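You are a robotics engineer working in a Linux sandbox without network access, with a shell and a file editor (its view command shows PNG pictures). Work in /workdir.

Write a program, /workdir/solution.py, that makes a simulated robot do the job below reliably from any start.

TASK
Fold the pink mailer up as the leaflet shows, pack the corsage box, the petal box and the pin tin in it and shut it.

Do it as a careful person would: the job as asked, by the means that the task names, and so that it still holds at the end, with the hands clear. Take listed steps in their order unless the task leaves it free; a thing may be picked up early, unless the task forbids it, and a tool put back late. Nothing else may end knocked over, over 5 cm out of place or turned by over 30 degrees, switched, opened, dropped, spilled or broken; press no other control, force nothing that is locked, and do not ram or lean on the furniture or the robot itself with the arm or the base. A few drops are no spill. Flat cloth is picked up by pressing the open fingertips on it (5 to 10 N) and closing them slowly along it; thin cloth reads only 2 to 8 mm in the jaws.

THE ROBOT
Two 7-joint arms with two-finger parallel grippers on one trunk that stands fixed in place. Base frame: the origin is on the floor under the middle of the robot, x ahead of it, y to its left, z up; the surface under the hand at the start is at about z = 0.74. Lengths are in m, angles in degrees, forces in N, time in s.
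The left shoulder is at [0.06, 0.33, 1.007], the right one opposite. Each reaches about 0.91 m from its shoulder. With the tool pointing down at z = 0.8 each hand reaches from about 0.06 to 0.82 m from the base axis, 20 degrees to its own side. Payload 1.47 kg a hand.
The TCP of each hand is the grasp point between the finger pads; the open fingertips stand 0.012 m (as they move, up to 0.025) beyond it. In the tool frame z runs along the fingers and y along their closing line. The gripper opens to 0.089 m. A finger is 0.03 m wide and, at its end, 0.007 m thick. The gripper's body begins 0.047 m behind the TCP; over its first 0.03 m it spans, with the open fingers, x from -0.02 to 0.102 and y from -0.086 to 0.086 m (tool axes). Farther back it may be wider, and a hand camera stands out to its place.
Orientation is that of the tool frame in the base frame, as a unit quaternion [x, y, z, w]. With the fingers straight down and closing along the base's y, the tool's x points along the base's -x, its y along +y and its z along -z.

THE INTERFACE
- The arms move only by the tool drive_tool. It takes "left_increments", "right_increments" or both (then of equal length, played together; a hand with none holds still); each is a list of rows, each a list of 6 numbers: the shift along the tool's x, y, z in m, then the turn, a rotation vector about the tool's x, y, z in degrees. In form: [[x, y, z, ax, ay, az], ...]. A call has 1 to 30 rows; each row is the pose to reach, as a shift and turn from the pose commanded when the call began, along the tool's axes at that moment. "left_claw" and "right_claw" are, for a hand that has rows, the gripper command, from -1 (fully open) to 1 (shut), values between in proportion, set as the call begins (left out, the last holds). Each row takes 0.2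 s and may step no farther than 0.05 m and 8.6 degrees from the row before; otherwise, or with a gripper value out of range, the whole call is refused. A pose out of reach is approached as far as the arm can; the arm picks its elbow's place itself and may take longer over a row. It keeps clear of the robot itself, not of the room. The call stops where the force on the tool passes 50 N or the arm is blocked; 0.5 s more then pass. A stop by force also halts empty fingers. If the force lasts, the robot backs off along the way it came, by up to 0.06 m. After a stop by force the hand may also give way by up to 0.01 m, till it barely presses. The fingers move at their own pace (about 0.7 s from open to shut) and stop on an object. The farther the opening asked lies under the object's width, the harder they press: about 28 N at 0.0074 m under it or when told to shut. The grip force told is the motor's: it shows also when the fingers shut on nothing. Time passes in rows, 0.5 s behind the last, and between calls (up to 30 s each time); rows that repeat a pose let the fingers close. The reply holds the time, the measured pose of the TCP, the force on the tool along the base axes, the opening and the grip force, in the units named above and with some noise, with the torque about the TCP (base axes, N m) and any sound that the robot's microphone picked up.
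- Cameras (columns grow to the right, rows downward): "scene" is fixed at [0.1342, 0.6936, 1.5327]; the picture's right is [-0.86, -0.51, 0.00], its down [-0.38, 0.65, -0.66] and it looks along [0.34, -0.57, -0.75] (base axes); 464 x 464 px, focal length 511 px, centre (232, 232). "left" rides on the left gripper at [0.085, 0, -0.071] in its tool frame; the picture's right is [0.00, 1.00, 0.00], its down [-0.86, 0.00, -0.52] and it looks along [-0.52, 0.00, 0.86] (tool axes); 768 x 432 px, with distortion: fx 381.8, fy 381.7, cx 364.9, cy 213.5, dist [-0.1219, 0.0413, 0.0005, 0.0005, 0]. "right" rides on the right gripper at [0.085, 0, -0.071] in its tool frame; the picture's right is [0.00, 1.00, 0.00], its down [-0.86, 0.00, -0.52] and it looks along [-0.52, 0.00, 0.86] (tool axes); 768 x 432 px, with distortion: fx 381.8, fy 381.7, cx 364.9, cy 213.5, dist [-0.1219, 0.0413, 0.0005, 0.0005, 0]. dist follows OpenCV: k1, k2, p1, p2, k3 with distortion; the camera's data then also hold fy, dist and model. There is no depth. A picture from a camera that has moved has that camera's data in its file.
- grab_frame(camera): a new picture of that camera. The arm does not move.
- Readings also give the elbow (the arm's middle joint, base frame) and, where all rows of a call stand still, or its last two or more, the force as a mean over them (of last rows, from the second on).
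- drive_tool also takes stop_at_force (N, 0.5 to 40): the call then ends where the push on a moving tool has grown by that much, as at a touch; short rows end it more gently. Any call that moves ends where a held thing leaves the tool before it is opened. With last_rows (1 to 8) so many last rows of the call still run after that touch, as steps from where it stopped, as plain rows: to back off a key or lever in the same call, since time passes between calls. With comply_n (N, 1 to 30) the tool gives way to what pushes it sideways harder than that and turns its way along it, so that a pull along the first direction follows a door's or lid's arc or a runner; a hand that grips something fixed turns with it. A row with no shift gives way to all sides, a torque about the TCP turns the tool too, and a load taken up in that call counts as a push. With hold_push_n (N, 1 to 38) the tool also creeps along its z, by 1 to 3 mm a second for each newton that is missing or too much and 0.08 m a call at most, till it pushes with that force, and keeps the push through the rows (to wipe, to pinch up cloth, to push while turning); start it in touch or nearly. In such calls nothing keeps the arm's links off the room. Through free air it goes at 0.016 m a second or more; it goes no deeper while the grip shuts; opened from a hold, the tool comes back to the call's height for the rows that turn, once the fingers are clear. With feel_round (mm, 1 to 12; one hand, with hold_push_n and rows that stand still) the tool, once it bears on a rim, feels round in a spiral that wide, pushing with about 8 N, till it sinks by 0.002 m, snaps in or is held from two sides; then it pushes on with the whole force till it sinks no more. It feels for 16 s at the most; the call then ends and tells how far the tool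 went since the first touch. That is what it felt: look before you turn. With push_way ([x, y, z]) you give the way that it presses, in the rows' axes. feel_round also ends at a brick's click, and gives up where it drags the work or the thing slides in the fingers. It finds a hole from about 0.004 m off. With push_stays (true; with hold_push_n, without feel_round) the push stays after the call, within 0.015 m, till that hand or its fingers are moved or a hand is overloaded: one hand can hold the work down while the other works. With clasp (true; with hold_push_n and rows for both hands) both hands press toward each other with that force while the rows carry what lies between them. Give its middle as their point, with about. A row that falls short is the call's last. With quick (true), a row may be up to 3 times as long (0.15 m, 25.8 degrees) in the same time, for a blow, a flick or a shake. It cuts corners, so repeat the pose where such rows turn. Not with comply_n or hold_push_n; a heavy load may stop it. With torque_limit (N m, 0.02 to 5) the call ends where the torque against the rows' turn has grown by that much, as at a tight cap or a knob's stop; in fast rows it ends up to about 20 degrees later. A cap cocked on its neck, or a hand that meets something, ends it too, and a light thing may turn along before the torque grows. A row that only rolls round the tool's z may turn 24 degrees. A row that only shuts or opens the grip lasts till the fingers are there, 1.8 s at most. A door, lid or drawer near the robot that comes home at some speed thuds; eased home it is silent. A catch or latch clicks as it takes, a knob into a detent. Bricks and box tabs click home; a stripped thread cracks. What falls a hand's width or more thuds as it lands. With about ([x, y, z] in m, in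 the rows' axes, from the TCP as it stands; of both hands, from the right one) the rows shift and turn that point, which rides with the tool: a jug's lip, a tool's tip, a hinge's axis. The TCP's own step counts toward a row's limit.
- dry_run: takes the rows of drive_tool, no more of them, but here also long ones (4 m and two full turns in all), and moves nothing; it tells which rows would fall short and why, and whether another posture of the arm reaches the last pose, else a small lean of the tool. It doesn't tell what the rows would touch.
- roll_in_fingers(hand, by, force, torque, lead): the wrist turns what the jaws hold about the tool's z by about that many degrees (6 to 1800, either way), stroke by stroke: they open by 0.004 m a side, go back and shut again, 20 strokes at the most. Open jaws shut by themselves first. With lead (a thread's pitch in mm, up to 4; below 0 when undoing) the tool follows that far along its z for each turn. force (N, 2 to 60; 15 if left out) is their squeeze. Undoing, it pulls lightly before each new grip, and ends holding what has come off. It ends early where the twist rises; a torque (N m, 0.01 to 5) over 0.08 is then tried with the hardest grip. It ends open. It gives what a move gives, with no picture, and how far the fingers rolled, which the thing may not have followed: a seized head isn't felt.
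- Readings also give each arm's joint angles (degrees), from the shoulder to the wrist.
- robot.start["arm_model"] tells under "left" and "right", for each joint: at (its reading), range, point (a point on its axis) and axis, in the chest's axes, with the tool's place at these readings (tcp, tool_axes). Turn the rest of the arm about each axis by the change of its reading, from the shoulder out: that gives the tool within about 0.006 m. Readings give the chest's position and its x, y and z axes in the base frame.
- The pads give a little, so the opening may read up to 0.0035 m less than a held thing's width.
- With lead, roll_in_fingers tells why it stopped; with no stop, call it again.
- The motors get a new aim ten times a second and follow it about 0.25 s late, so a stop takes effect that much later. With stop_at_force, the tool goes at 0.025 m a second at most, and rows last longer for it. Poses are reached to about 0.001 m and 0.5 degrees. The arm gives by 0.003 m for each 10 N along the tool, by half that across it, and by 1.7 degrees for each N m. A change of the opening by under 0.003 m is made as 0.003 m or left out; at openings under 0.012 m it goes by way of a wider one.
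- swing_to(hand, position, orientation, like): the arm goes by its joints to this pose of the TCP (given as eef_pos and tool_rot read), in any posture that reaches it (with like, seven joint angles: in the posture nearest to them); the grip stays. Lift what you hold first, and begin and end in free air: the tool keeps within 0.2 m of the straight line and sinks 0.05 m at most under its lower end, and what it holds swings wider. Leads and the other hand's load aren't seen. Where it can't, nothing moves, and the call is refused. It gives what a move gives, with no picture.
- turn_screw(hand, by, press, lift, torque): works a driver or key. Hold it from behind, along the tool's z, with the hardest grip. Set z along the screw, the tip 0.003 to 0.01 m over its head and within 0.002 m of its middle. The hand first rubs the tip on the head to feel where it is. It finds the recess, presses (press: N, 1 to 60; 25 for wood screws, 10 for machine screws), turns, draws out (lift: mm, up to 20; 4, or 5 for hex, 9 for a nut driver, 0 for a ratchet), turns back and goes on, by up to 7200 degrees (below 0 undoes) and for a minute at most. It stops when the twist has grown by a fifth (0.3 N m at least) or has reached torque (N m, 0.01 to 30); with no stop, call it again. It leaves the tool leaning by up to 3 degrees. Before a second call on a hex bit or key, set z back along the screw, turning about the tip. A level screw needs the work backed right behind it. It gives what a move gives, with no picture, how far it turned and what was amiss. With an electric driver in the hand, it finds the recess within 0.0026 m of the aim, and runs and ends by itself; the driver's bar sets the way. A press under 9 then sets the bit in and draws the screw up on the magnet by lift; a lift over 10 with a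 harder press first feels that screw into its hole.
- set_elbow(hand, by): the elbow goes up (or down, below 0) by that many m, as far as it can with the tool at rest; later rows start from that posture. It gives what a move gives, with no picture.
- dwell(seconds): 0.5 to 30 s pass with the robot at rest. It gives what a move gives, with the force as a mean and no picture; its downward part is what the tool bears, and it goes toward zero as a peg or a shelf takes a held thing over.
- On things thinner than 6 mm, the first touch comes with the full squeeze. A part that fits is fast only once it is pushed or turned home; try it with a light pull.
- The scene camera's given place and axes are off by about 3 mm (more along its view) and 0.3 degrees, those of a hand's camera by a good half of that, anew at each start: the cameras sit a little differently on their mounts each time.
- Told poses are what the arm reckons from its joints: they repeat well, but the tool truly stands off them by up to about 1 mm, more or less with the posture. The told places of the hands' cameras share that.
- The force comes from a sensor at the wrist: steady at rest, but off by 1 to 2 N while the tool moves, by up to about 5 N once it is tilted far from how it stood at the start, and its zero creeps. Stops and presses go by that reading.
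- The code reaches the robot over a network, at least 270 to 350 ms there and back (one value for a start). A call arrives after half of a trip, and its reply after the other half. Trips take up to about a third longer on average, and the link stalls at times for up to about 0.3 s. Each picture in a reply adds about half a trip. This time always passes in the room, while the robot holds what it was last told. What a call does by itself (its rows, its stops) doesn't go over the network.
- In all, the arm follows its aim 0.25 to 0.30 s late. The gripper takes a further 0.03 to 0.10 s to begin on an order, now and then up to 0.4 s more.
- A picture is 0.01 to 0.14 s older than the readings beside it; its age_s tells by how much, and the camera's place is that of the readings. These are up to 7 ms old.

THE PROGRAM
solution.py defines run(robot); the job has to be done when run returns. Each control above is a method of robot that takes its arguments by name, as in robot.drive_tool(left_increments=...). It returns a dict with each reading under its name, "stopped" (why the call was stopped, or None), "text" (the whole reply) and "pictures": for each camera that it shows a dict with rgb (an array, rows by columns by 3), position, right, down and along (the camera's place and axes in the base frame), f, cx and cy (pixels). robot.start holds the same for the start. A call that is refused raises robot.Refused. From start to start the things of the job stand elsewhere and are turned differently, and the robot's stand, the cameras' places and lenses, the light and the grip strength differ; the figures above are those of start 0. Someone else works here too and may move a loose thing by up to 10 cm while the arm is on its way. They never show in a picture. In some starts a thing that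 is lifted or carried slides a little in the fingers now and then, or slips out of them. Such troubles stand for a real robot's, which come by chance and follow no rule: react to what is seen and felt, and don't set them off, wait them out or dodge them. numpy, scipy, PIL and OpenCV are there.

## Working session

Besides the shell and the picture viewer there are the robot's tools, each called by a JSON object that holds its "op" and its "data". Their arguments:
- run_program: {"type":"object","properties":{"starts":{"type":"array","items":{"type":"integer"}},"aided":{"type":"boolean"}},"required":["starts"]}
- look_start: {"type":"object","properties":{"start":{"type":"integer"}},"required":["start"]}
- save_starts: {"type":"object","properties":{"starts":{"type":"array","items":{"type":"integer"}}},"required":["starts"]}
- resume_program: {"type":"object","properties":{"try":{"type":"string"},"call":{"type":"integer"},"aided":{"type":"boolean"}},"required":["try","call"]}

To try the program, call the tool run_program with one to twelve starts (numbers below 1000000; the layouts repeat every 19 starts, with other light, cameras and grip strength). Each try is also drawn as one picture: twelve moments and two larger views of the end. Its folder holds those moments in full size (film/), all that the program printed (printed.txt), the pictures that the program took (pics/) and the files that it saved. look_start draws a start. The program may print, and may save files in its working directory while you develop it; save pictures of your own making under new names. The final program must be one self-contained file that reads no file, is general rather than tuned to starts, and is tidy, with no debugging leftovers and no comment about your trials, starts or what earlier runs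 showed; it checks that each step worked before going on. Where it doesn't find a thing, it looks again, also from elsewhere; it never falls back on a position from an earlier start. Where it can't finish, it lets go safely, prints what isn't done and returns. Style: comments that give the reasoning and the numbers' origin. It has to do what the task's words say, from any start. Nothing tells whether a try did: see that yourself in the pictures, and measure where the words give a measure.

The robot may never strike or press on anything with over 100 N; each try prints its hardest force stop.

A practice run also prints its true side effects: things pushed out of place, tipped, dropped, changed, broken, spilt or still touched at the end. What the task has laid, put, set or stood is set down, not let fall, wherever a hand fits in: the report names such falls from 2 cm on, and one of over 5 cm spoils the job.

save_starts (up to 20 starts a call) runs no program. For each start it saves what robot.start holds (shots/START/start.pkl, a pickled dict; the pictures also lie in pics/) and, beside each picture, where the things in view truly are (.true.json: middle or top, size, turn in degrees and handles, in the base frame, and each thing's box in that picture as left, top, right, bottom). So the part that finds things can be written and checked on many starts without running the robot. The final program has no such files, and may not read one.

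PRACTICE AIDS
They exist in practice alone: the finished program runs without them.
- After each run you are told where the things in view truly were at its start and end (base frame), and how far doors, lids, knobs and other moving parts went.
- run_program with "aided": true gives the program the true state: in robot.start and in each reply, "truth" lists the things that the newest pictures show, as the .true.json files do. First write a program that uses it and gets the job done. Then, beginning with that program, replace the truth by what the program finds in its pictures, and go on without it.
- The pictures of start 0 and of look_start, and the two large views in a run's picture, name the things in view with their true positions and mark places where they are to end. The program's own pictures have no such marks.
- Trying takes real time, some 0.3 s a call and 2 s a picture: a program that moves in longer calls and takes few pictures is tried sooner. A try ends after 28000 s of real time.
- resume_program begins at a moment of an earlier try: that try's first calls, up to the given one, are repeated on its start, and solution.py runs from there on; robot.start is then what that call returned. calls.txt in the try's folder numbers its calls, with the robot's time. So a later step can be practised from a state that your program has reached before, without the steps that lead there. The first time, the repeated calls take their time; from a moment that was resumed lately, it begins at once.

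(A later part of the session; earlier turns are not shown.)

View /tmp/m.png

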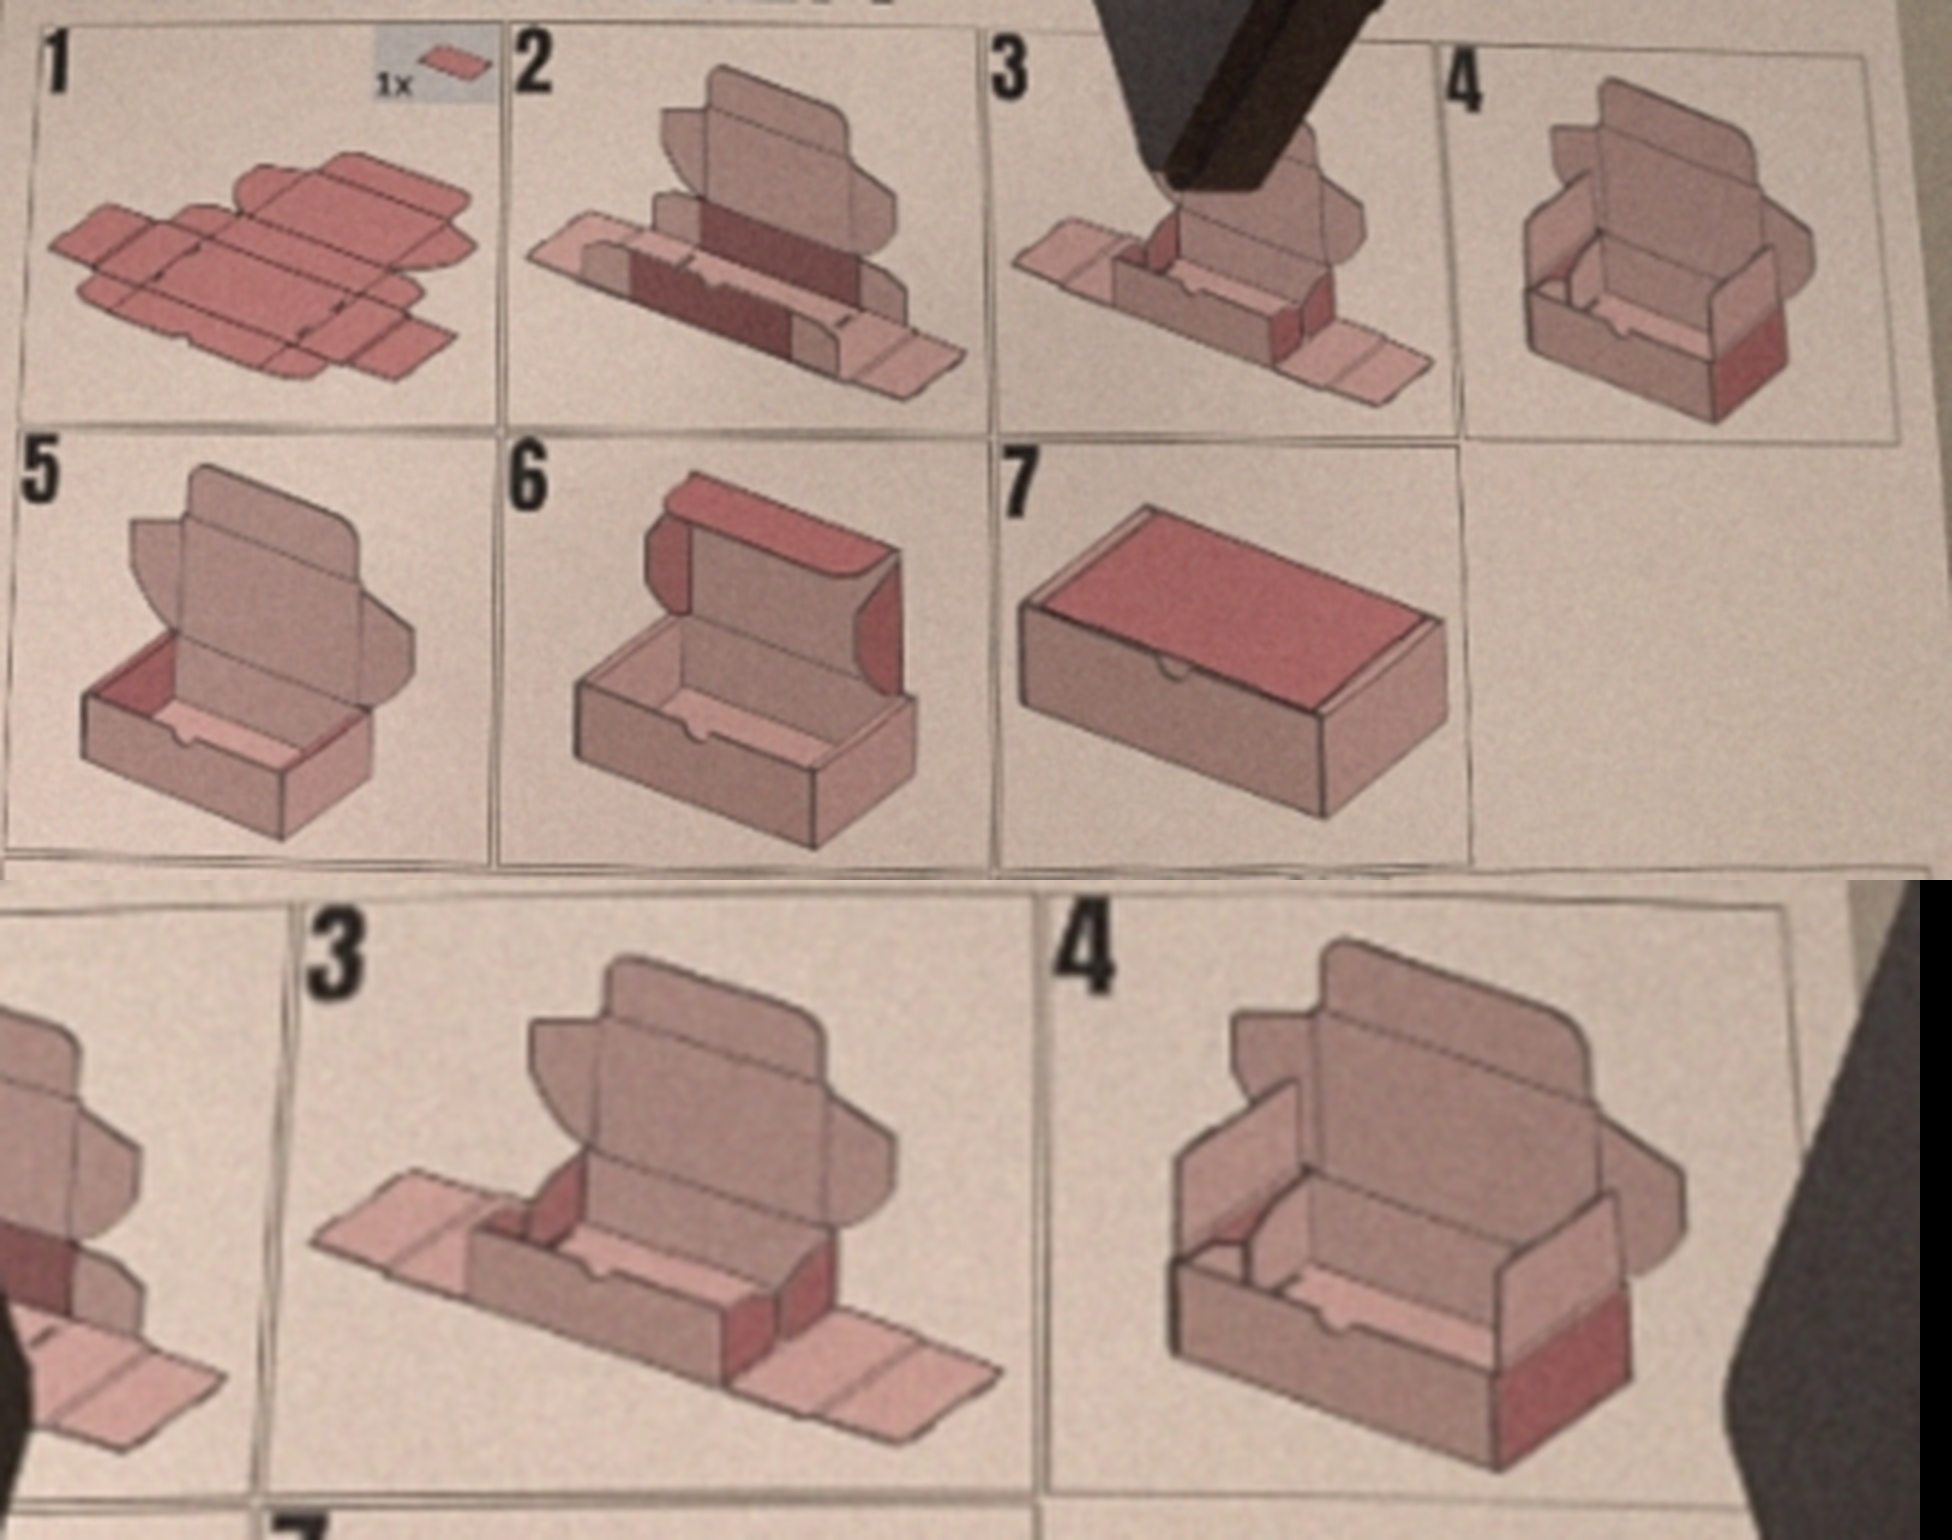

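View /tmp/m2.png

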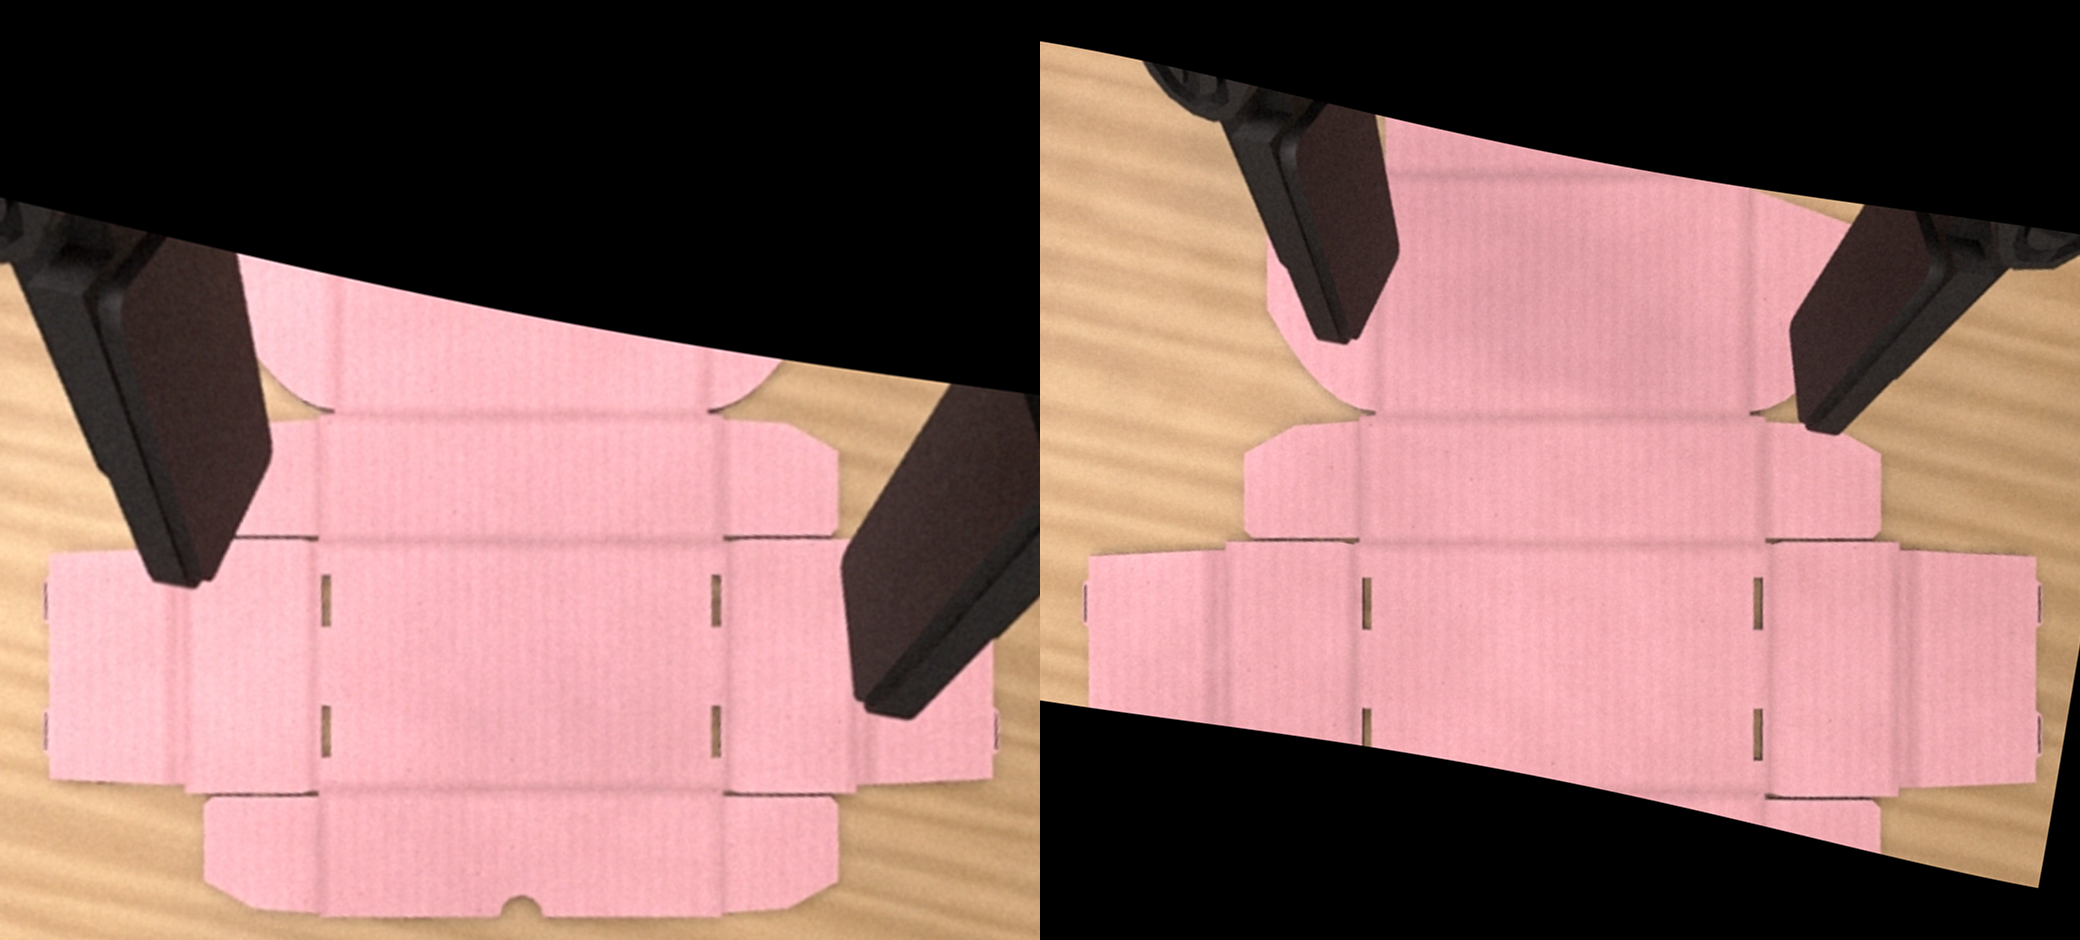

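```bash
cd /workdir; cat > dev/base.py <<'EOF'
import math
import numpy as np
import cv2
from scipy.spatial.transform import Rotation as Rot

def rx(a): return Rot.from_euler('x', a, degrees=True).as_matrix()
def ry(a): return Rot.from_euler('y', a, degrees=True).as_matrix()
def rz(a): return Rot.from_euler('z', a, degrees=True).as_matrix()
def V(*a): return np.array(a, float)
def cs(a): return V(math.cos(math.radians(a)), math.sin(math.radians(a)))
DOWN0 = np.diag([1., -1, -1])
OPEN = 0.0889
HANDS = ('left', 'right')
def tip_z(w): return -0.0299 + math.sqrt(0.055**2 - (w / 2 - 0.009)**2)
def claw_for(w): return float(np.clip(1 - 2 * w / OPEN, -1, 1))

class Pose:
    """point `at` (tool frame) is at p; az = heading of the camera side; lean = where the wrist leans (deg)."""
    def __init__(self, p, az, lean=(0, 0), at=(0, 0, 0)):
        self.p, self.az, self.lean, self.at = V(*p), float(az), V(*lean), V(*at)
        self.R = Rot.from_rotvec([-self.lean[1], self.lean[0], 0], degrees=True).as_matrix() @ rz(self.az) @ DOWN0
        self.tcp = self.p - self.R @ self.at
    def about(self, at): return Pose(self.tcp + self.R @ V(*at), self.az, self.lean, at)
    def moved(self, d): return Pose(self.p + V(*d), self.az, self.lean, self.at)
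    def toward(self, b, s):
        a = self.about(b.at)
        return Pose(a.p + s * (b.p - a.p), a.az + s * (b.az - a.az), a.lean + s * (b.lean - a.lean), b.at)
    @staticmethod
    def of(tcp, R, az_near):
        up = -R[:, 2]; s = math.hypot(up[0], up[1])
        lean = up[:2] / max(s, 1e-9) * math.degrees(math.atan2(s, up[2]))
        x = Rot.from_rotvec([-lean[1], lean[0], 0], degrees=True).as_matrix().T @ R[:, 0]
        az = math.degrees(math.atan2(x[1], x[0]))
        return Pose(tcp, az_near + (az - az_near + 180) % 360 - 180, lean)

class Frame:
    def __init__(self, x, y, psi, z=0.74):
        self.o, self.psi, self.R = V(x, y, z), psi, rz(psi)
    def pt(self, *p): return self.o + self.R @ V(*p)
    def vec(self, *d): return self.R @ V(*d)
    def local(self, p): return (np.asarray(p) - self.o) @ self.R
    def pose(self, p, az, lean=(0, 0), at=(0, 0, 0)):
        return Pose(self.pt(*p), az + self.psi, self.R[:2, :2] @ V(*lean), at)

def turn_between(A, B): return math.degrees(Rot.from_matrix(A.T @ B).magnitude())

class Rig:
    def __init__(self, robot):
        self.r = robot
        self.last = robot.start
        self.cmd = {}
        for h in HANDS: self.sync(h)
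    def pose(self, h):
        p = V(*self.last[h + '_eef_pos'])
        s = 1 if h == 'left' else -1
        q = self.last[h + '_joint angles']
        near = self.cmd[h].az if h in self.cmd else math.degrees(math.atan2(p[1] - s * 0.33, p[0] - 0.06)) + s * q[6]
        return Pose.of(p, Rot.from_quat(self.last[h + '_tool_rot']).as_matrix(), near)
    def sync(self, h): self.cmd[h] = self.pose(h)
    def force(self, h): return np.array(self.last[h + '_force'], float)
    def play(self, paths, claws=None, **kw):
        n = max(len(v) for v in paths.values())
        paths = {h: list(v) + [v[-1]] * (n - len(v)) for h, v in paths.items()}
        for i in range(0, n, 30):
            args = dict(kw)
            for h, v in paths.items():
                c = self.cmd[h]
                args[h + '_increments'] = [[float(x) for x in np.r_[c.R.T @ (b.tcp - c.tcp), Rot.from_matrix(c.R.T @ b.R).as_rotvec(degrees=True)]] for b in v[i:i + 30]]
                if claws and h in claws: args[h + '_claw'] = float(claws[h])
            self.last = self.r.drive_tool(**args)
            for h, v in paths.items():
                self.cmd[h] = v[i:i + 30][-1]
            if self.last['stopped']:
                print('stopped:', self.last['stopped'])
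                for h in paths: self.sync(h)
                break
        return self.last
    def line(self, a, b, step=0.04, turn=8.0):
        n = max(1, math.ceil(np.linalg.norm(b.tcp - a.tcp) / step), math.ceil(abs(b.az - a.az) / turn))
        while True:
            out = [a.toward(b, k / n) for k in range(n + 1)]
            if all(np.linalg.norm(u.tcp - v.tcp) <= step + 1e-6 and turn_between(u.R, v.R) <= turn + 1e-6 for u, v in zip(out, out[1:])):
                return out[1:]
            n += 1
    def route(self, h, pts, step=0.04, turn=8.0):
        out = []; a = self.cmd[h]
        for b in pts:
            out += self.line(a, b, step, turn); a = b
        return out
    def go(self, h, *pts, step=0.04, turn=8.0, claw=None, **kw):
        return self.play({h: self.route(h, pts, step, turn)}, None if claw is None else {h: claw}, **kw)
    def both(self, L, R, step=0.04, turn=8.0, claws=None, **kw):
        return self.play({'left': self.route('left', L, step, turn), 'right': self.route('right', R, step, turn)}, claws, **kw)

    # ---- debugging
    def show(self, tag, M, hands=HANDS, at=None):
        s = '%-10s t=%.1f' % (tag, self.last['time'])
        for h in hands:
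            c = self.cmd[h]; m = self.pose(h).about(c.at)
            s += ' | %s p=%s e=%s F=%s w=%.1f' % (h[0], np.round(M.local(m.p) * 1000, 1), np.round(M.R.T @ (m.p - c.p) * 1000, 1), np.round(M.R.T @ self.force(h), 1), self.last[h + '_opening'] * 1000)
        for k in self.last:
            if 'sound' in k or 'click' in k or 'leant' in k or 'short' in k: s += ' ## %s %s' % (k, self.last[k])
        print(s)
    def joints(self):
        print('   q', self.last['left_joint angles'], self.last['right_joint angles'])
    def truth(self, *cams, quiet=False):
        T = {}
        for c in cams:
            r = self.r.grab_frame(camera=c)
            for t in r.get('truth', []): T[t['name'].replace('pink mailer ', '')] = t
        ab = lambda n: ''.join(w[0] for w in n.split()).upper() if n != 'lid' else 'lid'
        if not quiet:
            m = T.get('pink mailer')
            print('   T', (m['centre'], m['yaw'], m['tilt']) if m else None, ' '.join('%s=%.0f' % (ab(n), t['now']) for n, t in sorted(T.items()) if 'now' in t and abs(t['now']) > 0.4))
        return T
EOF
cat > dev/e2.py <<'EOF'
np.set_printoptions(suppress=True, linewidth=200)
def run(robot):
    g = Rig(robot)
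    print(g.cmd['left'].az, g.cmd['right'].az)
    print(type(robot.start['truth']), str(robot.start['truth'])[:300])
    M = Frame(0.4192, 0.2, 10.6)
    TIP = (0, 0, tip_z(0))
    # left: camera to +Y (az 90): tool y = +X, so the pusher finger is at -y
    PAD = (0, -OPEN/2, tip_z(OPEN))
    L = lambda x, z, a=4: M.pose((x, 0.05, z), 90, (-a, 0), PAD)
    H = lambda z: M.pose((0.02, -0.07, z), 0, (0, -30), TIP)
    g.both([L(-0.135, 0.15)], [Pose((0.55,-0.15,1.0), 90), H(0.15).moved((0,-0.1,0))], claws={'right': 1}); g.joints()
    g.go('right', H(0.1), H(0.02)); g.joints(); g.show('pre', M)
    g.go('right', H(-0.005), step=0.003, stop_at_force=5); g.show('touch', M); print(g.last['text'])
    g.go('right', g.cmd['right'].moved((0,0,-0.003))); g.show('press', M)
    g.go('left', L(-0.135, 0.012)); g.show('pre', M); g.joints()
    g.go('left', L(-0.135, -0.005), step=0.002, stop_at_force=3); g.show('touch', M)
    z0 = M.local(g.pose('left').about(PAD).p)[2]
    for z in (0.003,0.002,0.0015,0.001,0.0005,0,-0.0005,-0.001, 0.001):
        g.go('left', L(-0.135, z)); g.show('z', M, ['left'])
    g.truth('left', 'scene')
    for x in (-0.128,-0.126,-0.125,-0.124,-0.123):
        g.go('left', L(x, 0.001)); g.show('x', M)
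    for th in (5,10,15,20,30,40,50,60,70,80,90,100):
        c, s = cs(th)
        g.go('left', L(-0.0615-0.0615*c-0.001*s, 0.001+0.0615*s), step=0.003); g.show('th%d'%th, M)
        g.truth('left')
    g.go('left', L(-0.14, 0.07), step=0.01)
    g.truth('left','scene','right')
EOF
cat dev/base.py dev/e2.py > solution.py
```

```text
(no output)
```

{"op": "run_program", "data": {"starts": [0], "aided": true}}

```text
start 0: the program ran to its end; ended at 67 s after 51 calls; force stops 0; side effects: mailer is still touched; picture: runs/003_start0/film.png
truly, at the start (base frame, m): pink mailer middle [0.419, 0.2, 0.741], turned -79.0 degrees; corsage box middle [0.517, -0.177, 0.756], turned -90.0 degrees; pink mailer inside top [0.423, 0.201, 0.743], turned -79.0 degrees; petal box middle [0.432, -0.177, 0.755], turned -90.0 degrees; pin tin middle [0.347, -0.177, 0.754], turned -90.0 degrees; order board middle [0.432, -0.177, 0.743], turned -90.0 degrees; pink mailer front wall middle [0.328, 0.183, 0.741], turned to 0.0 degrees (shut 90.0, open 0.0); pink mailer back wall middle [0.511, 0.217, 0.741], turned to -0.0 degrees (shut 90.0, open 0.0); pink mailer left outer wall middle [0.394, 0.333, 0.741], turned to 0.0 degrees (shut 90.0, open 0.0); pink mailer left front ear middle [0.306, 0.309, 0.741], turned to -0.0 degrees (shut 90.0, open 0.0); pink mailer right outer wall middle [0.444, 0.067, 0.741], turned to 0.0 degrees (shut 90.0, open 0.0); pink mailer left back ear middle [0.486, 0.342, 0.741], turned to 0.0 degrees (shut 90.0, open 0.0); pink mailer left wall top middle [0.388, 0.367, 0.741], turned to 0.0 degrees (shut 90.0, open 0.0); pink mailer right front ear middle [0.352, 0.058, 0.741], turned to -0.0 degrees (shut 90.0,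 open 0.0); pink mailer right back ear middle [0.533, 0.092, 0.741], turned to 0.0 degrees (shut 90.0, open 0.0); pink mailer right wall top middle [0.45, 0.033, 0.741], turned to 0.0 degrees (shut 90.0, open 0.0)
truly, at the end (base frame, m): pink mailer middle [0.42, 0.201, 0.741], turned -79.0 degrees; corsage box middle [0.517, -0.177, 0.756], turned -90.0 degrees; pink mailer inside top [0.424, 0.201, 0.743], turned -79.0 degrees; petal box middle [0.432, -0.177, 0.755], turned -90.0 degrees; pink mailer right outer wall middle [0.445, 0.068, 0.742], turned to 0.0 degrees (shut 90.0, open 0.0); pink mailer right back ear middle [0.533, 0.092, 0.742], turned to 0.0 degrees (shut 90.0, open 0.0); pink mailer right wall top middle [0.451, 0.034, 0.742], turned to -0.0 degrees (shut 90.0, open 0.0); pink mailer front wall middle [0.329, 0.184, 0.741], turned to 0.0 degrees (shut 90.0, open 0.0); pink mailer back wall middle [0.512, 0.218, 0.741], turned to 0.0 degrees (shut 90.0, open 0.0); pink mailer left front ear middle [0.306, 0.309, 0.742], turned to 0.0 degrees (shut 90.0, open 0.0); pink mailer right front ear middle [0.353, 0.058, 0.741], turned to 0.0 degrees (shut 90.0, open 0.0); pink mailer right inner wall middle [0.457, 0.0, 0.742], turned to -0.0 degrees (shut 90.0, open 0.0); pink mailer left outer wall middle [0.395, 0.333, 0.742], turned to 0.0 degrees (shut 90.0, open 0.0); pink mailer right lid wing middle [0.623, 0.121, 0.741], turned to 0.0 degrees (shut 90.0, open 0.0); pink mailer left wall top middle [0.389, 0.368, 0.742], turned to -0.0 degrees (shut 90.0, open 0.0); pink mailer lid middle [0.601, 0.234, 0.741], turned to -0.0 degrees (shut 90.0, open 0.0)
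truly, parts that move: pink mailer front wall turns from 90 (shut) to 0 (open) degrees: 0 at the start, 0 to 0 on the way, 0 at the end; pink mailer back wall turns from 90 (shut) to 0 (open) degrees: -0 at the start, -0 to -0 on the way, 0 at the end; pink mailer left outer wall turns from 90 (shut) to 0 (open) degrees: 0 at the start, 0 to 0 on the way, 0 at the end; pink mailer left front ear turns from 90 (shut) to 0 (open) degrees: -0 at the start, -0 to -0 on the way, 0 at the end; pink mailer right outer wall turns from 90 (shut) to 0 (open) degrees: 0 at the start, 0 to 0 on the way, 0 at the end; pink mailer left back ear turns from 90 (shut) to 0 (open) degrees: 0 at the start, 0 to 0 on the way, 0 at the end; pink mailer left wall top turns from 90 (shut) to 0 (open) degrees: 0 at the start, 0 to 0 on the way, -0 at the end; pink mailer right front ear turns from 90 (shut) to 0 (open) degrees: -0 at the start, -0 to -0 on the way, 0 at the end
.4] F=[-2.4  0.   3.4] w=88.8 | r p=[ 20.5 -81.9  26. ] e=[ 0.3 -0.1  3. ] F=[-0.  -0.2  1.8] w=0.0
th5        t=38.2 | l p=[-121.7   50.2    6.2] e=[ 1.2  0.2 -0.2] F=[-0.  -0.1  0.1] w=88.8 | r p=[ 20.4 -81.8  26. ] e=[ 0.2 -0.   3. ] F=[-0.3 -0.6  2. ] w=0.0
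   T ([0.42, 0.2, 0.741], -79.0, 0) 
th10       t=40.1 | l p=[-121.7   50.5   11.6] e=[ 0.5  0.5 -0.1] F=[ 0.1 -0.2  0.3] w=88.8 | r p=[ 20.4 -81.8  26. ] e=[ 0.2 -0.   3. ] F=[-0.5 -0.5  1.9] w=0.0
   T ([0.42, 0.2, 0.741], -79.0, 0) 
th15       t=42.1 | l p=[-121.1   50.3   16.7] e=[ 0.   0.3 -0.2] F=[-0.  -0.1  0. ] w=88.8 | r p=[ 20.4 -81.8  26. ] e=[ 0.2 -0.   3. ] F=[-0.5 -0.3  1.8] w=0.0
   T ([0.42, 0.2, 0.741], -79.0, 0) 
th20       t=44.0 | l p=[-118.5   50.3   22.3] e=[1.1 0.3 0.3] F=[-0.  -0.1  0.1] w=88.8 | r p=[ 20.4 -81.8  26. ] e=[ 0.2 -0.   3. ] F=[-0.6 -0.4  2. ] w=0.0
   T ([0.42, 0.2, 0.741], -79.0, 0) 
th30       t=46.3 | l p=[-115.2   50.2   32.2] e=[0.1 0.2 0.5] F=[-0.2  0.   0.1] w=88.8 | r p=[ 20.4 -81.8  26. ] e=[ 0.2 -0.   3. ] F=[-0.2  0.   1.7] w=0.0
   T ([0.42, 0.2, 0.741], -79.0, 0) 
th40       t=48.6 | l p=[-108.2   50.    40.6] e=[ 1.1 -0.   0.1] F=[-0.1 -0.1 -0.1] w=88.8 | r p=[ 20.4 -81.8  26. ] e=[ 0.2 -0.   3. ] F=[-0.6 -0.1  1.8] w=0.0
   T ([0.42, 0.2, 0.741], -79.0, 0) 
th50       t=50.9 | l p=[-100.9   50.9   48.2] e=[0.9 0.9 0.1] F=[ 0.1 -0.   0.1] w=88.8 | r p=[ 20.4 -81.8  26. ] e=[ 0.2 -0.   3. ] F=[-0.5 -0.3  1.8] w=0.0
   T ([0.42, 0.2, 0.741], -79.0, 0) 
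th60       t=53.2 | l p=[-92.8  50.1  53.8] e=[ 0.3  0.1 -0.5] F=[ 0.3 -0.3  0. ] w=88.8 | r p=[ 20.4 -81.8  26. ] e=[ 0.2 -0.   3. ] F=[-0.3 -0.3  1.9] w=0.0
   T ([0.42, 0.2, 0.741], -79.0, 0) 
th70       t=55.5 | l p=[-83.4  50.3  58.4] e=[ 0.   0.3 -0.4] F=[ 0.1 -0.2  0. ] w=88.8 | r p=[ 20.4 -81.8  26. ] e=[ 0.2 -0.   3. ] F=[-0.5 -0.1  1.8] w=0.0
   T ([0.42, 0.2, 0.741], -79.0, 0) 
th80       t=57.8 | l p=[-72.6  50.6  61.7] e=[0.6 0.6 0.1] F=[ 0.2 -0.2  0. ] w=88.8 | r p=[ 20.4 -81.8  26. ] e=[ 0.2 -0.   3. ] F=[-0.4 -0.1  1.9] w=0.0
   T ([0.42, 0.2, 0.741], -79.0, 0) 
th90       t=60.1 | l p=[-62.2  49.8  63. ] e=[ 0.3 -0.2  0.5] F=[ 0.1 -0.2  0.2] w=88.8 | r p=[ 20.4 -81.8  26. ] e=[ 0.2 -0.   3. ] F=[-0.4  0.1  1.9] w=0.0
   T ([0.42, 0.2, 0.741], -79.0, 0) 
th100      t=62.4 | l p=[-51.1  50.1  61.3] e=[ 0.7  0.1 -0.3] F=[-0.  -0.1  0. ] w=88.8 | r p=[ 20.4 -81.8  26. ] e=[ 0.2 -0.   3. ] F=[-0.5 -0.   2. ] w=0.0
   T ([0.42, 0.2, 0.741], -79.0, 0) 
   T ([0.42, 0.201, 0.741], -79.0, 0)
```

```bash
cd /workdir; head -50 runs/003_start0/printed.txt | cut -c1-220
```

```text
-179.99999999999997 180.0
<class 'list'> [{'name': 'pink mailer', 'centre': [0.419, 0.2, 0.741], 'size': [0.206, 0.123, 0.003], 'yaw': -79.0, 'tilt': 0, 'foot_top_z': [0.74, 0.743]}, {'name': 'corsage box', 'centre': [0.517, -0.177, 0.756], 'size
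   q [-19.9, -49.7, 40.8, 159.9, 32.7, 61.8, 95.2] [-31.8, 20.7, 68.9, 123.4, 13.4, 37.3, 13.3]
   q [-19.8, -49.7, 40.8, 159.9, 32.6, 61.8, 95.2] [2.5, 43.1, 43.7, 113.1, -2.3, 19.8, 25.7]
pre        t=10.8 | l p=[-135.3   49.9  149.7] e=[-0.3 -0.1 -0.3] F=[ 0.1 -0.2  0.2] w=88.8 | r p=[ 19.9 -69.9  20.2] e=[-0.1  0.1  0.2] F=[-0.4  0.2  0.1] w=0.0
stopped: stopped in row 8 (right hand): the force on the tool changed by as much as was asked; the commanded pose now lies on the row's line, as far along as the tool got
touch      t=13.4 | l p=[-135.3   49.8  149.7] e=[-0.3 -0.2 -0.3] F=[ 0.1 -0.3  0.2] w=88.8 | r p=[ 20.2 -81.8  26. ] e=[0. 0. 0.] F=[-0.5 -0.3  1.8] w=0.0
time: 13.4
left_eef_pos: [0.3198, 0.2321, 0.905]
left_tool_rot: [0.638, 0.769, 0.028, 0.022]
left_force: [0.2, -0.3, 0.2]
left_torque: [0.05, 0.04, 0.01]
left_opening: 0.0888
left_finger_force: 0.1
left_joint angles: [-19.8, -49.7, 40.8, 159.9, 32.6, 61.8, 95.2]
left_elbow: [-0.114, 0.2311, 1.2269]
right_eef_pos: [0.4541, 0.1233, 0.766]
right_tool_rot: [0.962, 0.088, -0.024, -0.259]
right_force: [-0.4, -0.4, 1.8]
right_torque: [0.03, -0.04, -0.02]
right_opening: 0.0
right_finger_force: 19.2
right_joint angles: [3.7, 44.9, 42.3, 112.8, -2.7, 18.2, 25.3]
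right_elbow: [0.291, -0.2799, 1.1871]
right joints allow a turn about the tool's z of: [190.0, -240.0]
chest position: [-0.0, 0.0001, 1.0069]
chest axes: [[1.0, 0.0, 0.0], [0.0, 1.0, 0.0], [0.0, 0.0, 1.0]]
stopped in row 8 (right hand): the force on the tool changed by as much as was asked; the commanded pose now lies on the row's line, as far along as the tool got
press      t=14.5 | l p=[-135.4   49.9  149.7] e=[-0.4 -0.1 -0.3] F=[ 0.2 -0.1  0.4] w=88.8 | r p=[ 20.2 -81.8  25.6] e=[0.  0.  2.6] F=[-1.8 -0.2  5.2] w=0.0
pre        t=16.6 | l p=[-135.3   50.1   12.2] e=[-0.3  0.1  0.2] F=[ 0.3 -0.2  0.2] w=88.8 | r p=[ 20.3 -81.8  25.6] e=[ 0.1 -0.   2.6] F=[-1.7  0.1  5. ] w=0.0
   q [-24.7, -15.9, 56.7, 169.1, 32.6, 19.7, 101.0] [3.6, 45.0, 42.4, 112.8, -2.7, 18.0, 25.1]
stopped: stopped in row 8 (left hand): the force on the tool changed by as much as was asked; the commanded pose now lies on the row's line, as far along as the tool got
touch      t=19.1 | l p=[-92.2  49.9  15.2] e=[0. 0. 0.] F=[0.2 0.6 1.7] w=88.8 | r p=[ 20.3 -81.7  26. ] e=[0.1 0.1 3. ] F=[-0.4 -0.   2.1] w=0.0
z          t=20.3 | l p=[-134.6   49.3    3.2] e=[ 0.4 -0.7  0.2] F=[ 0.1 -0.1 -0.2] w=88.8
z          t=21.4 | l p=[-134.8   50.5    2.3] e=[0.2 0.5 0.3] F=[-0.  -0.1  0.2] w=88.8
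z          t=22.6 | l p=[-134.6   50.7    1.4] e=[ 0.4  0.7 -0.1] F=[0.4 0.3 0. ] w=88.8
z          t=23.8 | l p=[-134.8   50.5    1.3] e=[0.2 0.5 0.3] F=[ 0.1 -0.   0.2] w=88.8
z          t=25.1 | l p=[-134.1   50.7    0.2] e=[ 0.9  0.7 -0.3] F=[-0.1 -0.2  0. ] w=88.8
z          t=26.3 | l p=[-134.1   50.8    0. ] e=[0.9 0.8 0. ] F=[-0.1  0.1  0.1] w=88.8
z          t=27.4 | l p=[-134.    50.7   -0.2] e=[1.  0.7 0.3] F=[0.3 0.5 3. ] w=88.8
z          t=28.6 | l p=[-134.    50.7   -0. ] e=[1.  0.7 1. ] F=[0.1 0.6 3.1] w=88.8
z          t=29.7 | l p=[-134.5   50.3    1. ] e=[0.5 0.3 0. ] F=[-0.1 -0.1  0.2] w=88.8
   T ([0.419, 0.2, 0.741], -79.0, 0) 
x          t=32.2 | l p=[-127.5   49.6    1. ] e=[ 0.5 -0.4 -0. ] F=[-0.  -0.2  0.3] w=88.8 | r p=[ 20.3 -81.8  26. ] e=[ 0.1 -0.   3. ] F=[-0.6  0.   2. ] w=0.0
x          t=33.4 | l p=[-124.7   50.1    1.1] e=[1.3 0.1 0.1] F=[ 0.1 -0.2  0. ] w=88.8 | r p=[ 20.3 -81.8  26. ] e=[ 0.1 -0.   3. ] F=[-0.8 -0.   2.1] w=0.0
x          t=34.6 | l p=[-124.5   50.8    1. ] e=[ 0.5  0.8 -0. ] F=[-0.  -0.1  0.4] w=88.8 | r p=[ 20.3 -81.8  26. ] e=[ 0.1 -0.   3. ] F=[-0.6 -0.3  2. ] w=0.0
x          t=35.8 | l p=[-123.5   50.3    1.3] e=[0.5 0.3 0.3] F=[-1.1  0.6  2.6] w=88.8 | r p=[ 20.4 -81.8  26. ] e=[ 0.2 -0.   3. ] F=[-0.3 -0.1  1.9] w=0.0
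x          t=36.9 | l p=[-122.8   50.2    2.4] e=[0.2 0.2 1.4] F=[-2.4  0.   3.4] w=88.8 | r p=[ 20.5 -81.9  26. ] e=[ 0.3 -0.1  3. ] F=[-0.  -0.2  1.8] w=0.0
th5        t=38.2 | l p=[-121.7   50.2    6.2] e=[ 1.2  0.2 -0.2] F=[-0.  -0.1  0.1] w=88.8 | r p=[ 20.4 -81.8  26. ] e=[ 0.2 -0.   3. ] F=[-0.3 -0.6  2. ] w=0.0
   T ([0.42, 0.2, 0.741], -79.0, 0) 
```

View /workdir/runs/003_start0/film.png

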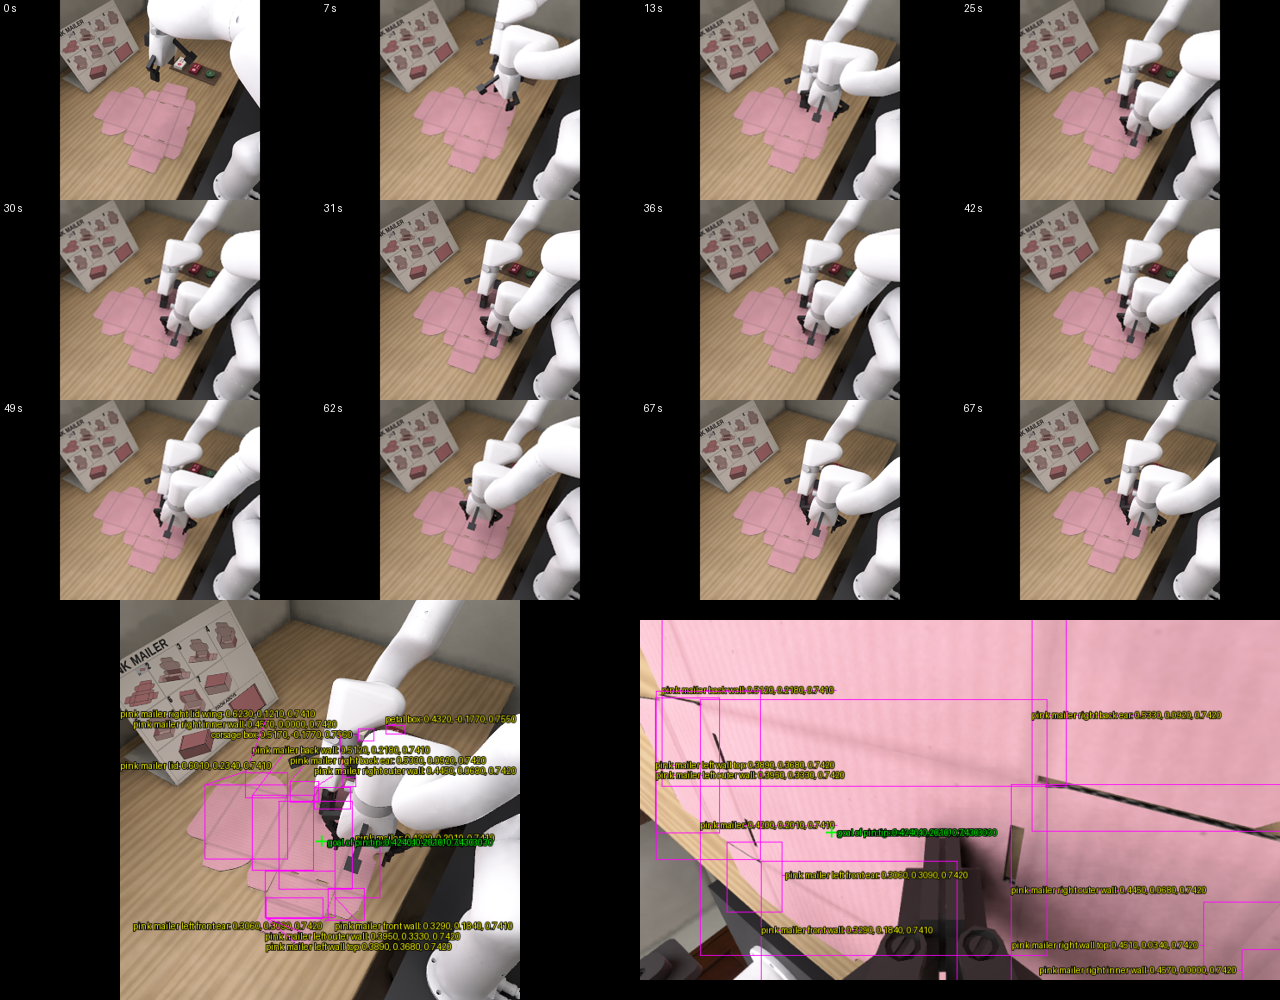

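```bash
cd /workdir; python3 - <<'EOF'
s=open('dev/base.py').read()
s=s.replace("    def sync(self, h): self.cmd[h] = self.pose(h)","    def sync(self, h): self.cmd[h] = self.pose(h).about(self.cmd[h].at if h in self.cmd else (0, 0, 0))")
s=s.replace("print('stopped:', self.last['stopped'])","if 'as much as was asked' not in self.last['stopped']: print('stopped:', self.last['stopped'])")
open('dev/base.py','w').write(s)
EOF
cat > dev/e2.py <<'EOF'
np.set_printoptions(suppress=True, linewidth=200)
def run(robot):
    g = Rig(robot)
    M = Frame(0.4192, 0.2, 10.6)
    TIP = (0, 0, tip_z(0))
    PAD = (0, -OPEN/2, tip_z(OPEN))
    H = lambda z: M.pose((0.02, -0.07, z), 0, (0, -30), TIP)
    g.both([M.pose((-0.135, 0.05, 0.15), 90, (0,0), PAD)], [Pose((0.55,-0.15,1.0), 90), H(0.15).moved((0,-0.1,0))], claws={'right': 1})
    g.go('right', H(0.1), H(0.012))
    g.go('right', H(-0.005), step=0.003, stop_at_force=4); g.show('touch', M, ['right'])
    g.play({'right': [g.cmd['right']] * 10}, hold_push_n=20, push_stays=True); g.show('press', M, ['right']); print(g.last['text'][-300:])
    cfgs = [('pad1', -1, lambda x, z: M.pose((x, 0.05, z), 90, (-1, 0), PAD)),
            ('padshut', 1, lambda x, z: M.pose((x, 0.05, z), 90, (0, 0), (0, 0.007, tip_z(0)))),
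            ('outer20', 1, lambda x, z: M.pose((x, 0.05, z), 90, (-10, 0), (0, 0.007, tip_z(0)))),
            ('side', 1, lambda x, z: M.pose((x, 0.05, z), 180, (0, 0), (-0.015, 0, tip_z(0)))),
            ]
    for name, claw, L in cfgs:
        print('=====', name)
        g.go('left', L(-0.133, 0.03), L(-0.133, 0.008), claw=claw)
        g.go('left', L(-0.133, -0.005), step=0.002, stop_at_force=2); g.show('touch', M)
        z0 = M.local(g.cmd['left'].p)[2]
        g.go('left', L(-0.128, z0))
        for x in np.arange(-0.126, -0.117, 0.001):
            g.go('left', L(x, z0)); g.show('x', M, ['left'])
            if (M.R.T @ g.force('left'))[0] < -5: break
        for dz in (0.001, 0.002, 0.004, 0.008, 0.016):
            g.go('left', L(x + dz**2/0.126, z0 + dz), step=0.001); g.show('up', M, ['left'])
        g.show('hold', M, ['right'])
        g.truth('left')
        g.go('left', L(-0.14, 0.03), step=0.01)
        g.truth('left')
EOF
cat dev/base.py dev/e2.py > solution.py
```

```text
(no output)
```

{"op": "run_program", "data": {"starts": [0], "aided": true}}

```text
start 0: the program ran to its end; ended at 127 s after 85 calls; force stops 0; side effects: mailer is still touched; picture: runs/004_start0/film.png
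truly, at the start (base frame, m): pink mailer middle [0.419, 0.2, 0.741], turned -79.0 degrees; corsage box middle [0.517, -0.177, 0.756], turned -90.0 degrees; pink mailer inside top [0.423, 0.201, 0.743], turned -79.0 degrees; petal box middle [0.432, -0.177, 0.755], turned -90.0 degrees; pin tin middle [0.347, -0.177, 0.754], turned -90.0 degrees; order board middle [0.432, -0.177, 0.743], turned -90.0 degrees; pink mailer front wall middle [0.328, 0.183, 0.741], turned to 0.0 degrees (shut 90.0, open 0.0); pink mailer back wall middle [0.511, 0.217, 0.741], turned to -0.0 degrees (shut 90.0, open 0.0); pink mailer left outer wall middle [0.394, 0.333, 0.741], turned to 0.0 degrees (shut 90.0, open 0.0); pink mailer left front ear middle [0.306, 0.309, 0.741], turned to -0.0 degrees (shut 90.0, open 0.0); pink mailer right outer wall middle [0.444, 0.067, 0.741], turned to 0.0 degrees (shut 90.0, open 0.0); pink mailer left back ear middle [0.486, 0.342, 0.741], turned to 0.0 degrees (shut 90.0, open 0.0); pink mailer left wall top middle [0.388, 0.367, 0.741], turned to 0.0 degrees (shut 90.0, open 0.0); pink mailer right front ear middle [0.352, 0.058, 0.741], turned to -0.0 degrees (shut 90.0, open 0.0); pink mailer right back ear middle [0.533, 0.092, 0.741], turned to 0.0 degrees (shut 90.0, open 0.0); pink mailer right wall top middle [0.45, 0.033, 0.741], turned to 0.0 degrees (shut 90.0, open 0.0)
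truly, at the end (base frame, m): pink mailer middle [0.423, 0.209, 0.741], turned -80.0 degrees; corsage box middle [0.517, -0.177, 0.756], turned -90.0 degrees; pink mailer inside top [0.427, 0.209, 0.743], turned -80.0 degrees; petal box middle [0.432, -0.177, 0.755], turned -90.0 degrees; pink mailer right outer wall middle [0.447, 0.076, 0.742], turned to 0.0 degrees (shut 90.0, open 0.0); pink mailer right back ear middle [0.535, 0.1, 0.742], turned to 0.0 degrees (shut 90.0, open 0.0); pink mailer right wall top middle [0.453, 0.042, 0.742], turned to -0.0 degrees (shut 90.0, open 0.0); pink mailer back wall middle [0.514, 0.225, 0.741], turned to 0.0 degrees (shut 90.0, open 0.0); pink mailer front wall middle [0.331, 0.192, 0.742], turned to 0.0 degrees (shut 90.0, open 0.0); pink mailer right front ear middle [0.355, 0.067, 0.742], turned to 0.0 degrees (shut 90.0, open 0.0); pink mailer right inner wall middle [0.459, 0.008, 0.742], turned to -0.0 degrees (shut 90.0, open 0.0); pink mailer left front ear middle [0.31, 0.318, 0.742], turned to -0.0 degrees (shut 90.0, open 0.0); pink mailer right lid wing middle [0.626, 0.128, 0.742], turned to 0.0 degrees (shut 90.0, open 0.0); pink mailer lid middle [0.604, 0.241, 0.742], turned to -0.0 degrees (shut 90.0, open 0.0); pink mailer left outer wall middle [0.399, 0.342, 0.742], turned to 0.0 degrees (shut 90.0, open 0.0); pink mailer left back ear middle [0.49, 0.35, 0.742], turned to 0.1 degrees (shut 90.0, open 0.0)
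truly, parts that move: pink mailer front wall turns from 90 (shut) to 0 (open) degrees: 0 at the start, 0 to 2.7 on the way, 0 at the end; pink mailer back wall turns from 90 (shut) to 0 (open) degrees: -0 at the start, -0 to -0 on the way, 0 at the end; pink mailer left outer wall turns from 90 (shut) to 0 (open) degrees: 0 at the start, 0 to 0.2 on the way, 0 at the end; pink mailer left front ear turns from 90 (shut) to 0 (open) degrees: -0 at the start, -0 to -0 on the way, -0 at the end; pink mailer right outer wall turns from 90 (shut) to 0 (open) degrees: 0 at the start, 0 to 0 on the way, 0 at the end; pink mailer left back ear turns from 90 (shut) to 0 (open) degrees: 0 at the start, 0 to 0.1 on the way, 0.1 at the end; pink mailer left wall top turns from 90 (shut) to 0 (open) degrees: 0 at the start, 0 to 0 on the way, -0 at the end; pink mailer right front ear turns from 90 (shut) to 0 (open) degrees: -0 at the start, -0 to -0 on the way, 0 at the end
e=[ 0.5 -0.8  0.4] F=[ 0.3 -0.2  0.2] w=0.0
x          t=85.6 | l p=[-119.2   49.4    1.7] e=[-0.2 -0.6  0.1] F=[-1.7 -0.2  3.8] w=0.0
x          t=86.9 | l p=[-117.9   49.2    2.2] e=[ 0.1 -0.8  0.6] F=[-2.3  0.   5. ] w=0.0
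up         t=88.3 | l p=[-117.9   49.1    2.6] e=[ 0.1 -0.9  0. ] F=[0.6 0.2 1.3] w=0.0
up         t=89.7 | l p=[-117.6   49.5    3.3] e=[ 0.3 -0.5 -0.3] F=[ 0.1 -0.3  0.5] w=0.0
up         t=91.3 | l p=[-117.6   49.7    5.4] e=[ 0.3 -0.3 -0.2] F=[ 0.2 -0.4  0.2] w=0.0
up         t=93.2 | l p=[-117.1   49.6    9.4] e=[ 0.4 -0.4 -0.2] F=[0.2 0.1 0.3] w=0.0
up         t=95.9 | l p=[-115.6   49.6   17.7] e=[ 0.4 -0.4  0.1] F=[ 0.1 -0.3  0.5] w=0.0
hold       t=95.9 | r p=[ 25.2 -60.8   3.3] e=[ 5.1  9.3 -1.8] F=[-1.6 -4.3 21.5] w=0.0
   T ([0.423, 0.208, 0.741], -80.0, 0) 
   T ([0.423, 0.208, 0.741], -80.0, 0) 
===== side
touch      t=102.9 | l p=[-137.6   44.8   27.4] e=[-4.6 -5.2 32.4] F=[-0.1  0.   0. ] w=0.0 | r p=[ 25.3 -60.6   3.3] e=[ 5.2  9.5 -1.8] F=[-1.5 -4.  21.4] w=0.0
x          t=105.2 | l p=[-130.5   41.9   27.4] e=[-4.5 -8.1 32.4] F=[ 0.2 -0.   0.1] w=0.0
x          t=106.4 | l p=[-129.9   41.1   27.7] e=[-4.9 -8.9 32.7] F=[-0.  -0.2  0.1] w=0.0
x          t=107.5 | l p=[-129.    40.7   27.3] e=[-5.  -9.3 32.3] F=[-0.   0.3  0.4] w=0.0
x          t=108.7 | l p=[-127.8   39.9   27.6] e=[ -4.8 -10.1  32.6] F=[-0.  -0.2  0.3] w=0.0
x          t=109.8 | l p=[-127.8   39.9   27.6] e=[ -5.8 -10.1  32.6] F=[-0.2 -0.3 -0.1] w=0.0
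x          t=111.0 | l p=[-126.6   39.1   27.8] e=[ -5.6 -10.9  32.8] F=[-0.1 -0.3  0. ] w=0.0
x          t=112.2 | l p=[-125.5   38.6   27.8] e=[ -5.5 -11.4  32.8] F=[0.  0.  0.2] w=0.0
x          t=113.3 | l p=[-124.8   37.7   27.9] e=[ -5.8 -12.3  32.9] F=[-0.  -0.2  0. ] w=0.0
x          t=114.5 | l p=[-124.2   38.2   28.2] e=[ -6.2 -11.8  33.2] F=[-0.  -0.2  0. ] w=0.0
up         t=116.0 | l p=[-124.    37.8   29.5] e=[ -6.  -12.2  33.5] F=[-0.  -0.1 -0.2] w=0.0
up         t=117.3 | l p=[-124.2   37.9   29.2] e=[ -6.3 -12.1  32.2] F=[-0.  -0.1  0.1] w=0.0
up         t=118.9 | l p=[-123.8   38.4   31.4] e=[ -6.  -11.6  32.4] F=[ 0.1 -0.   0. ] w=0.0
up         t=120.8 | l p=[-123.5   37.9   36.1] e=[ -6.  -12.1  33.1] F=[-0.3  0.1  0. ] w=0.0
up         t=123.5 | l p=[-122.8   36.5   43.9] e=[ -6.8 -13.5  32.9] F=[0.  0.2 0. ] w=0.0
hold       t=123.5 | r p=[ 25.3 -60.2   3.4] e=[ 5.2  9.8 -1.8] F=[-1.1 -3.3 21.2] w=0.0
   T ([0.423, 0.209, 0.741], -80.0, 0) 
   T ([0.423, 0.209, 0.741], -80.0, 0)
```

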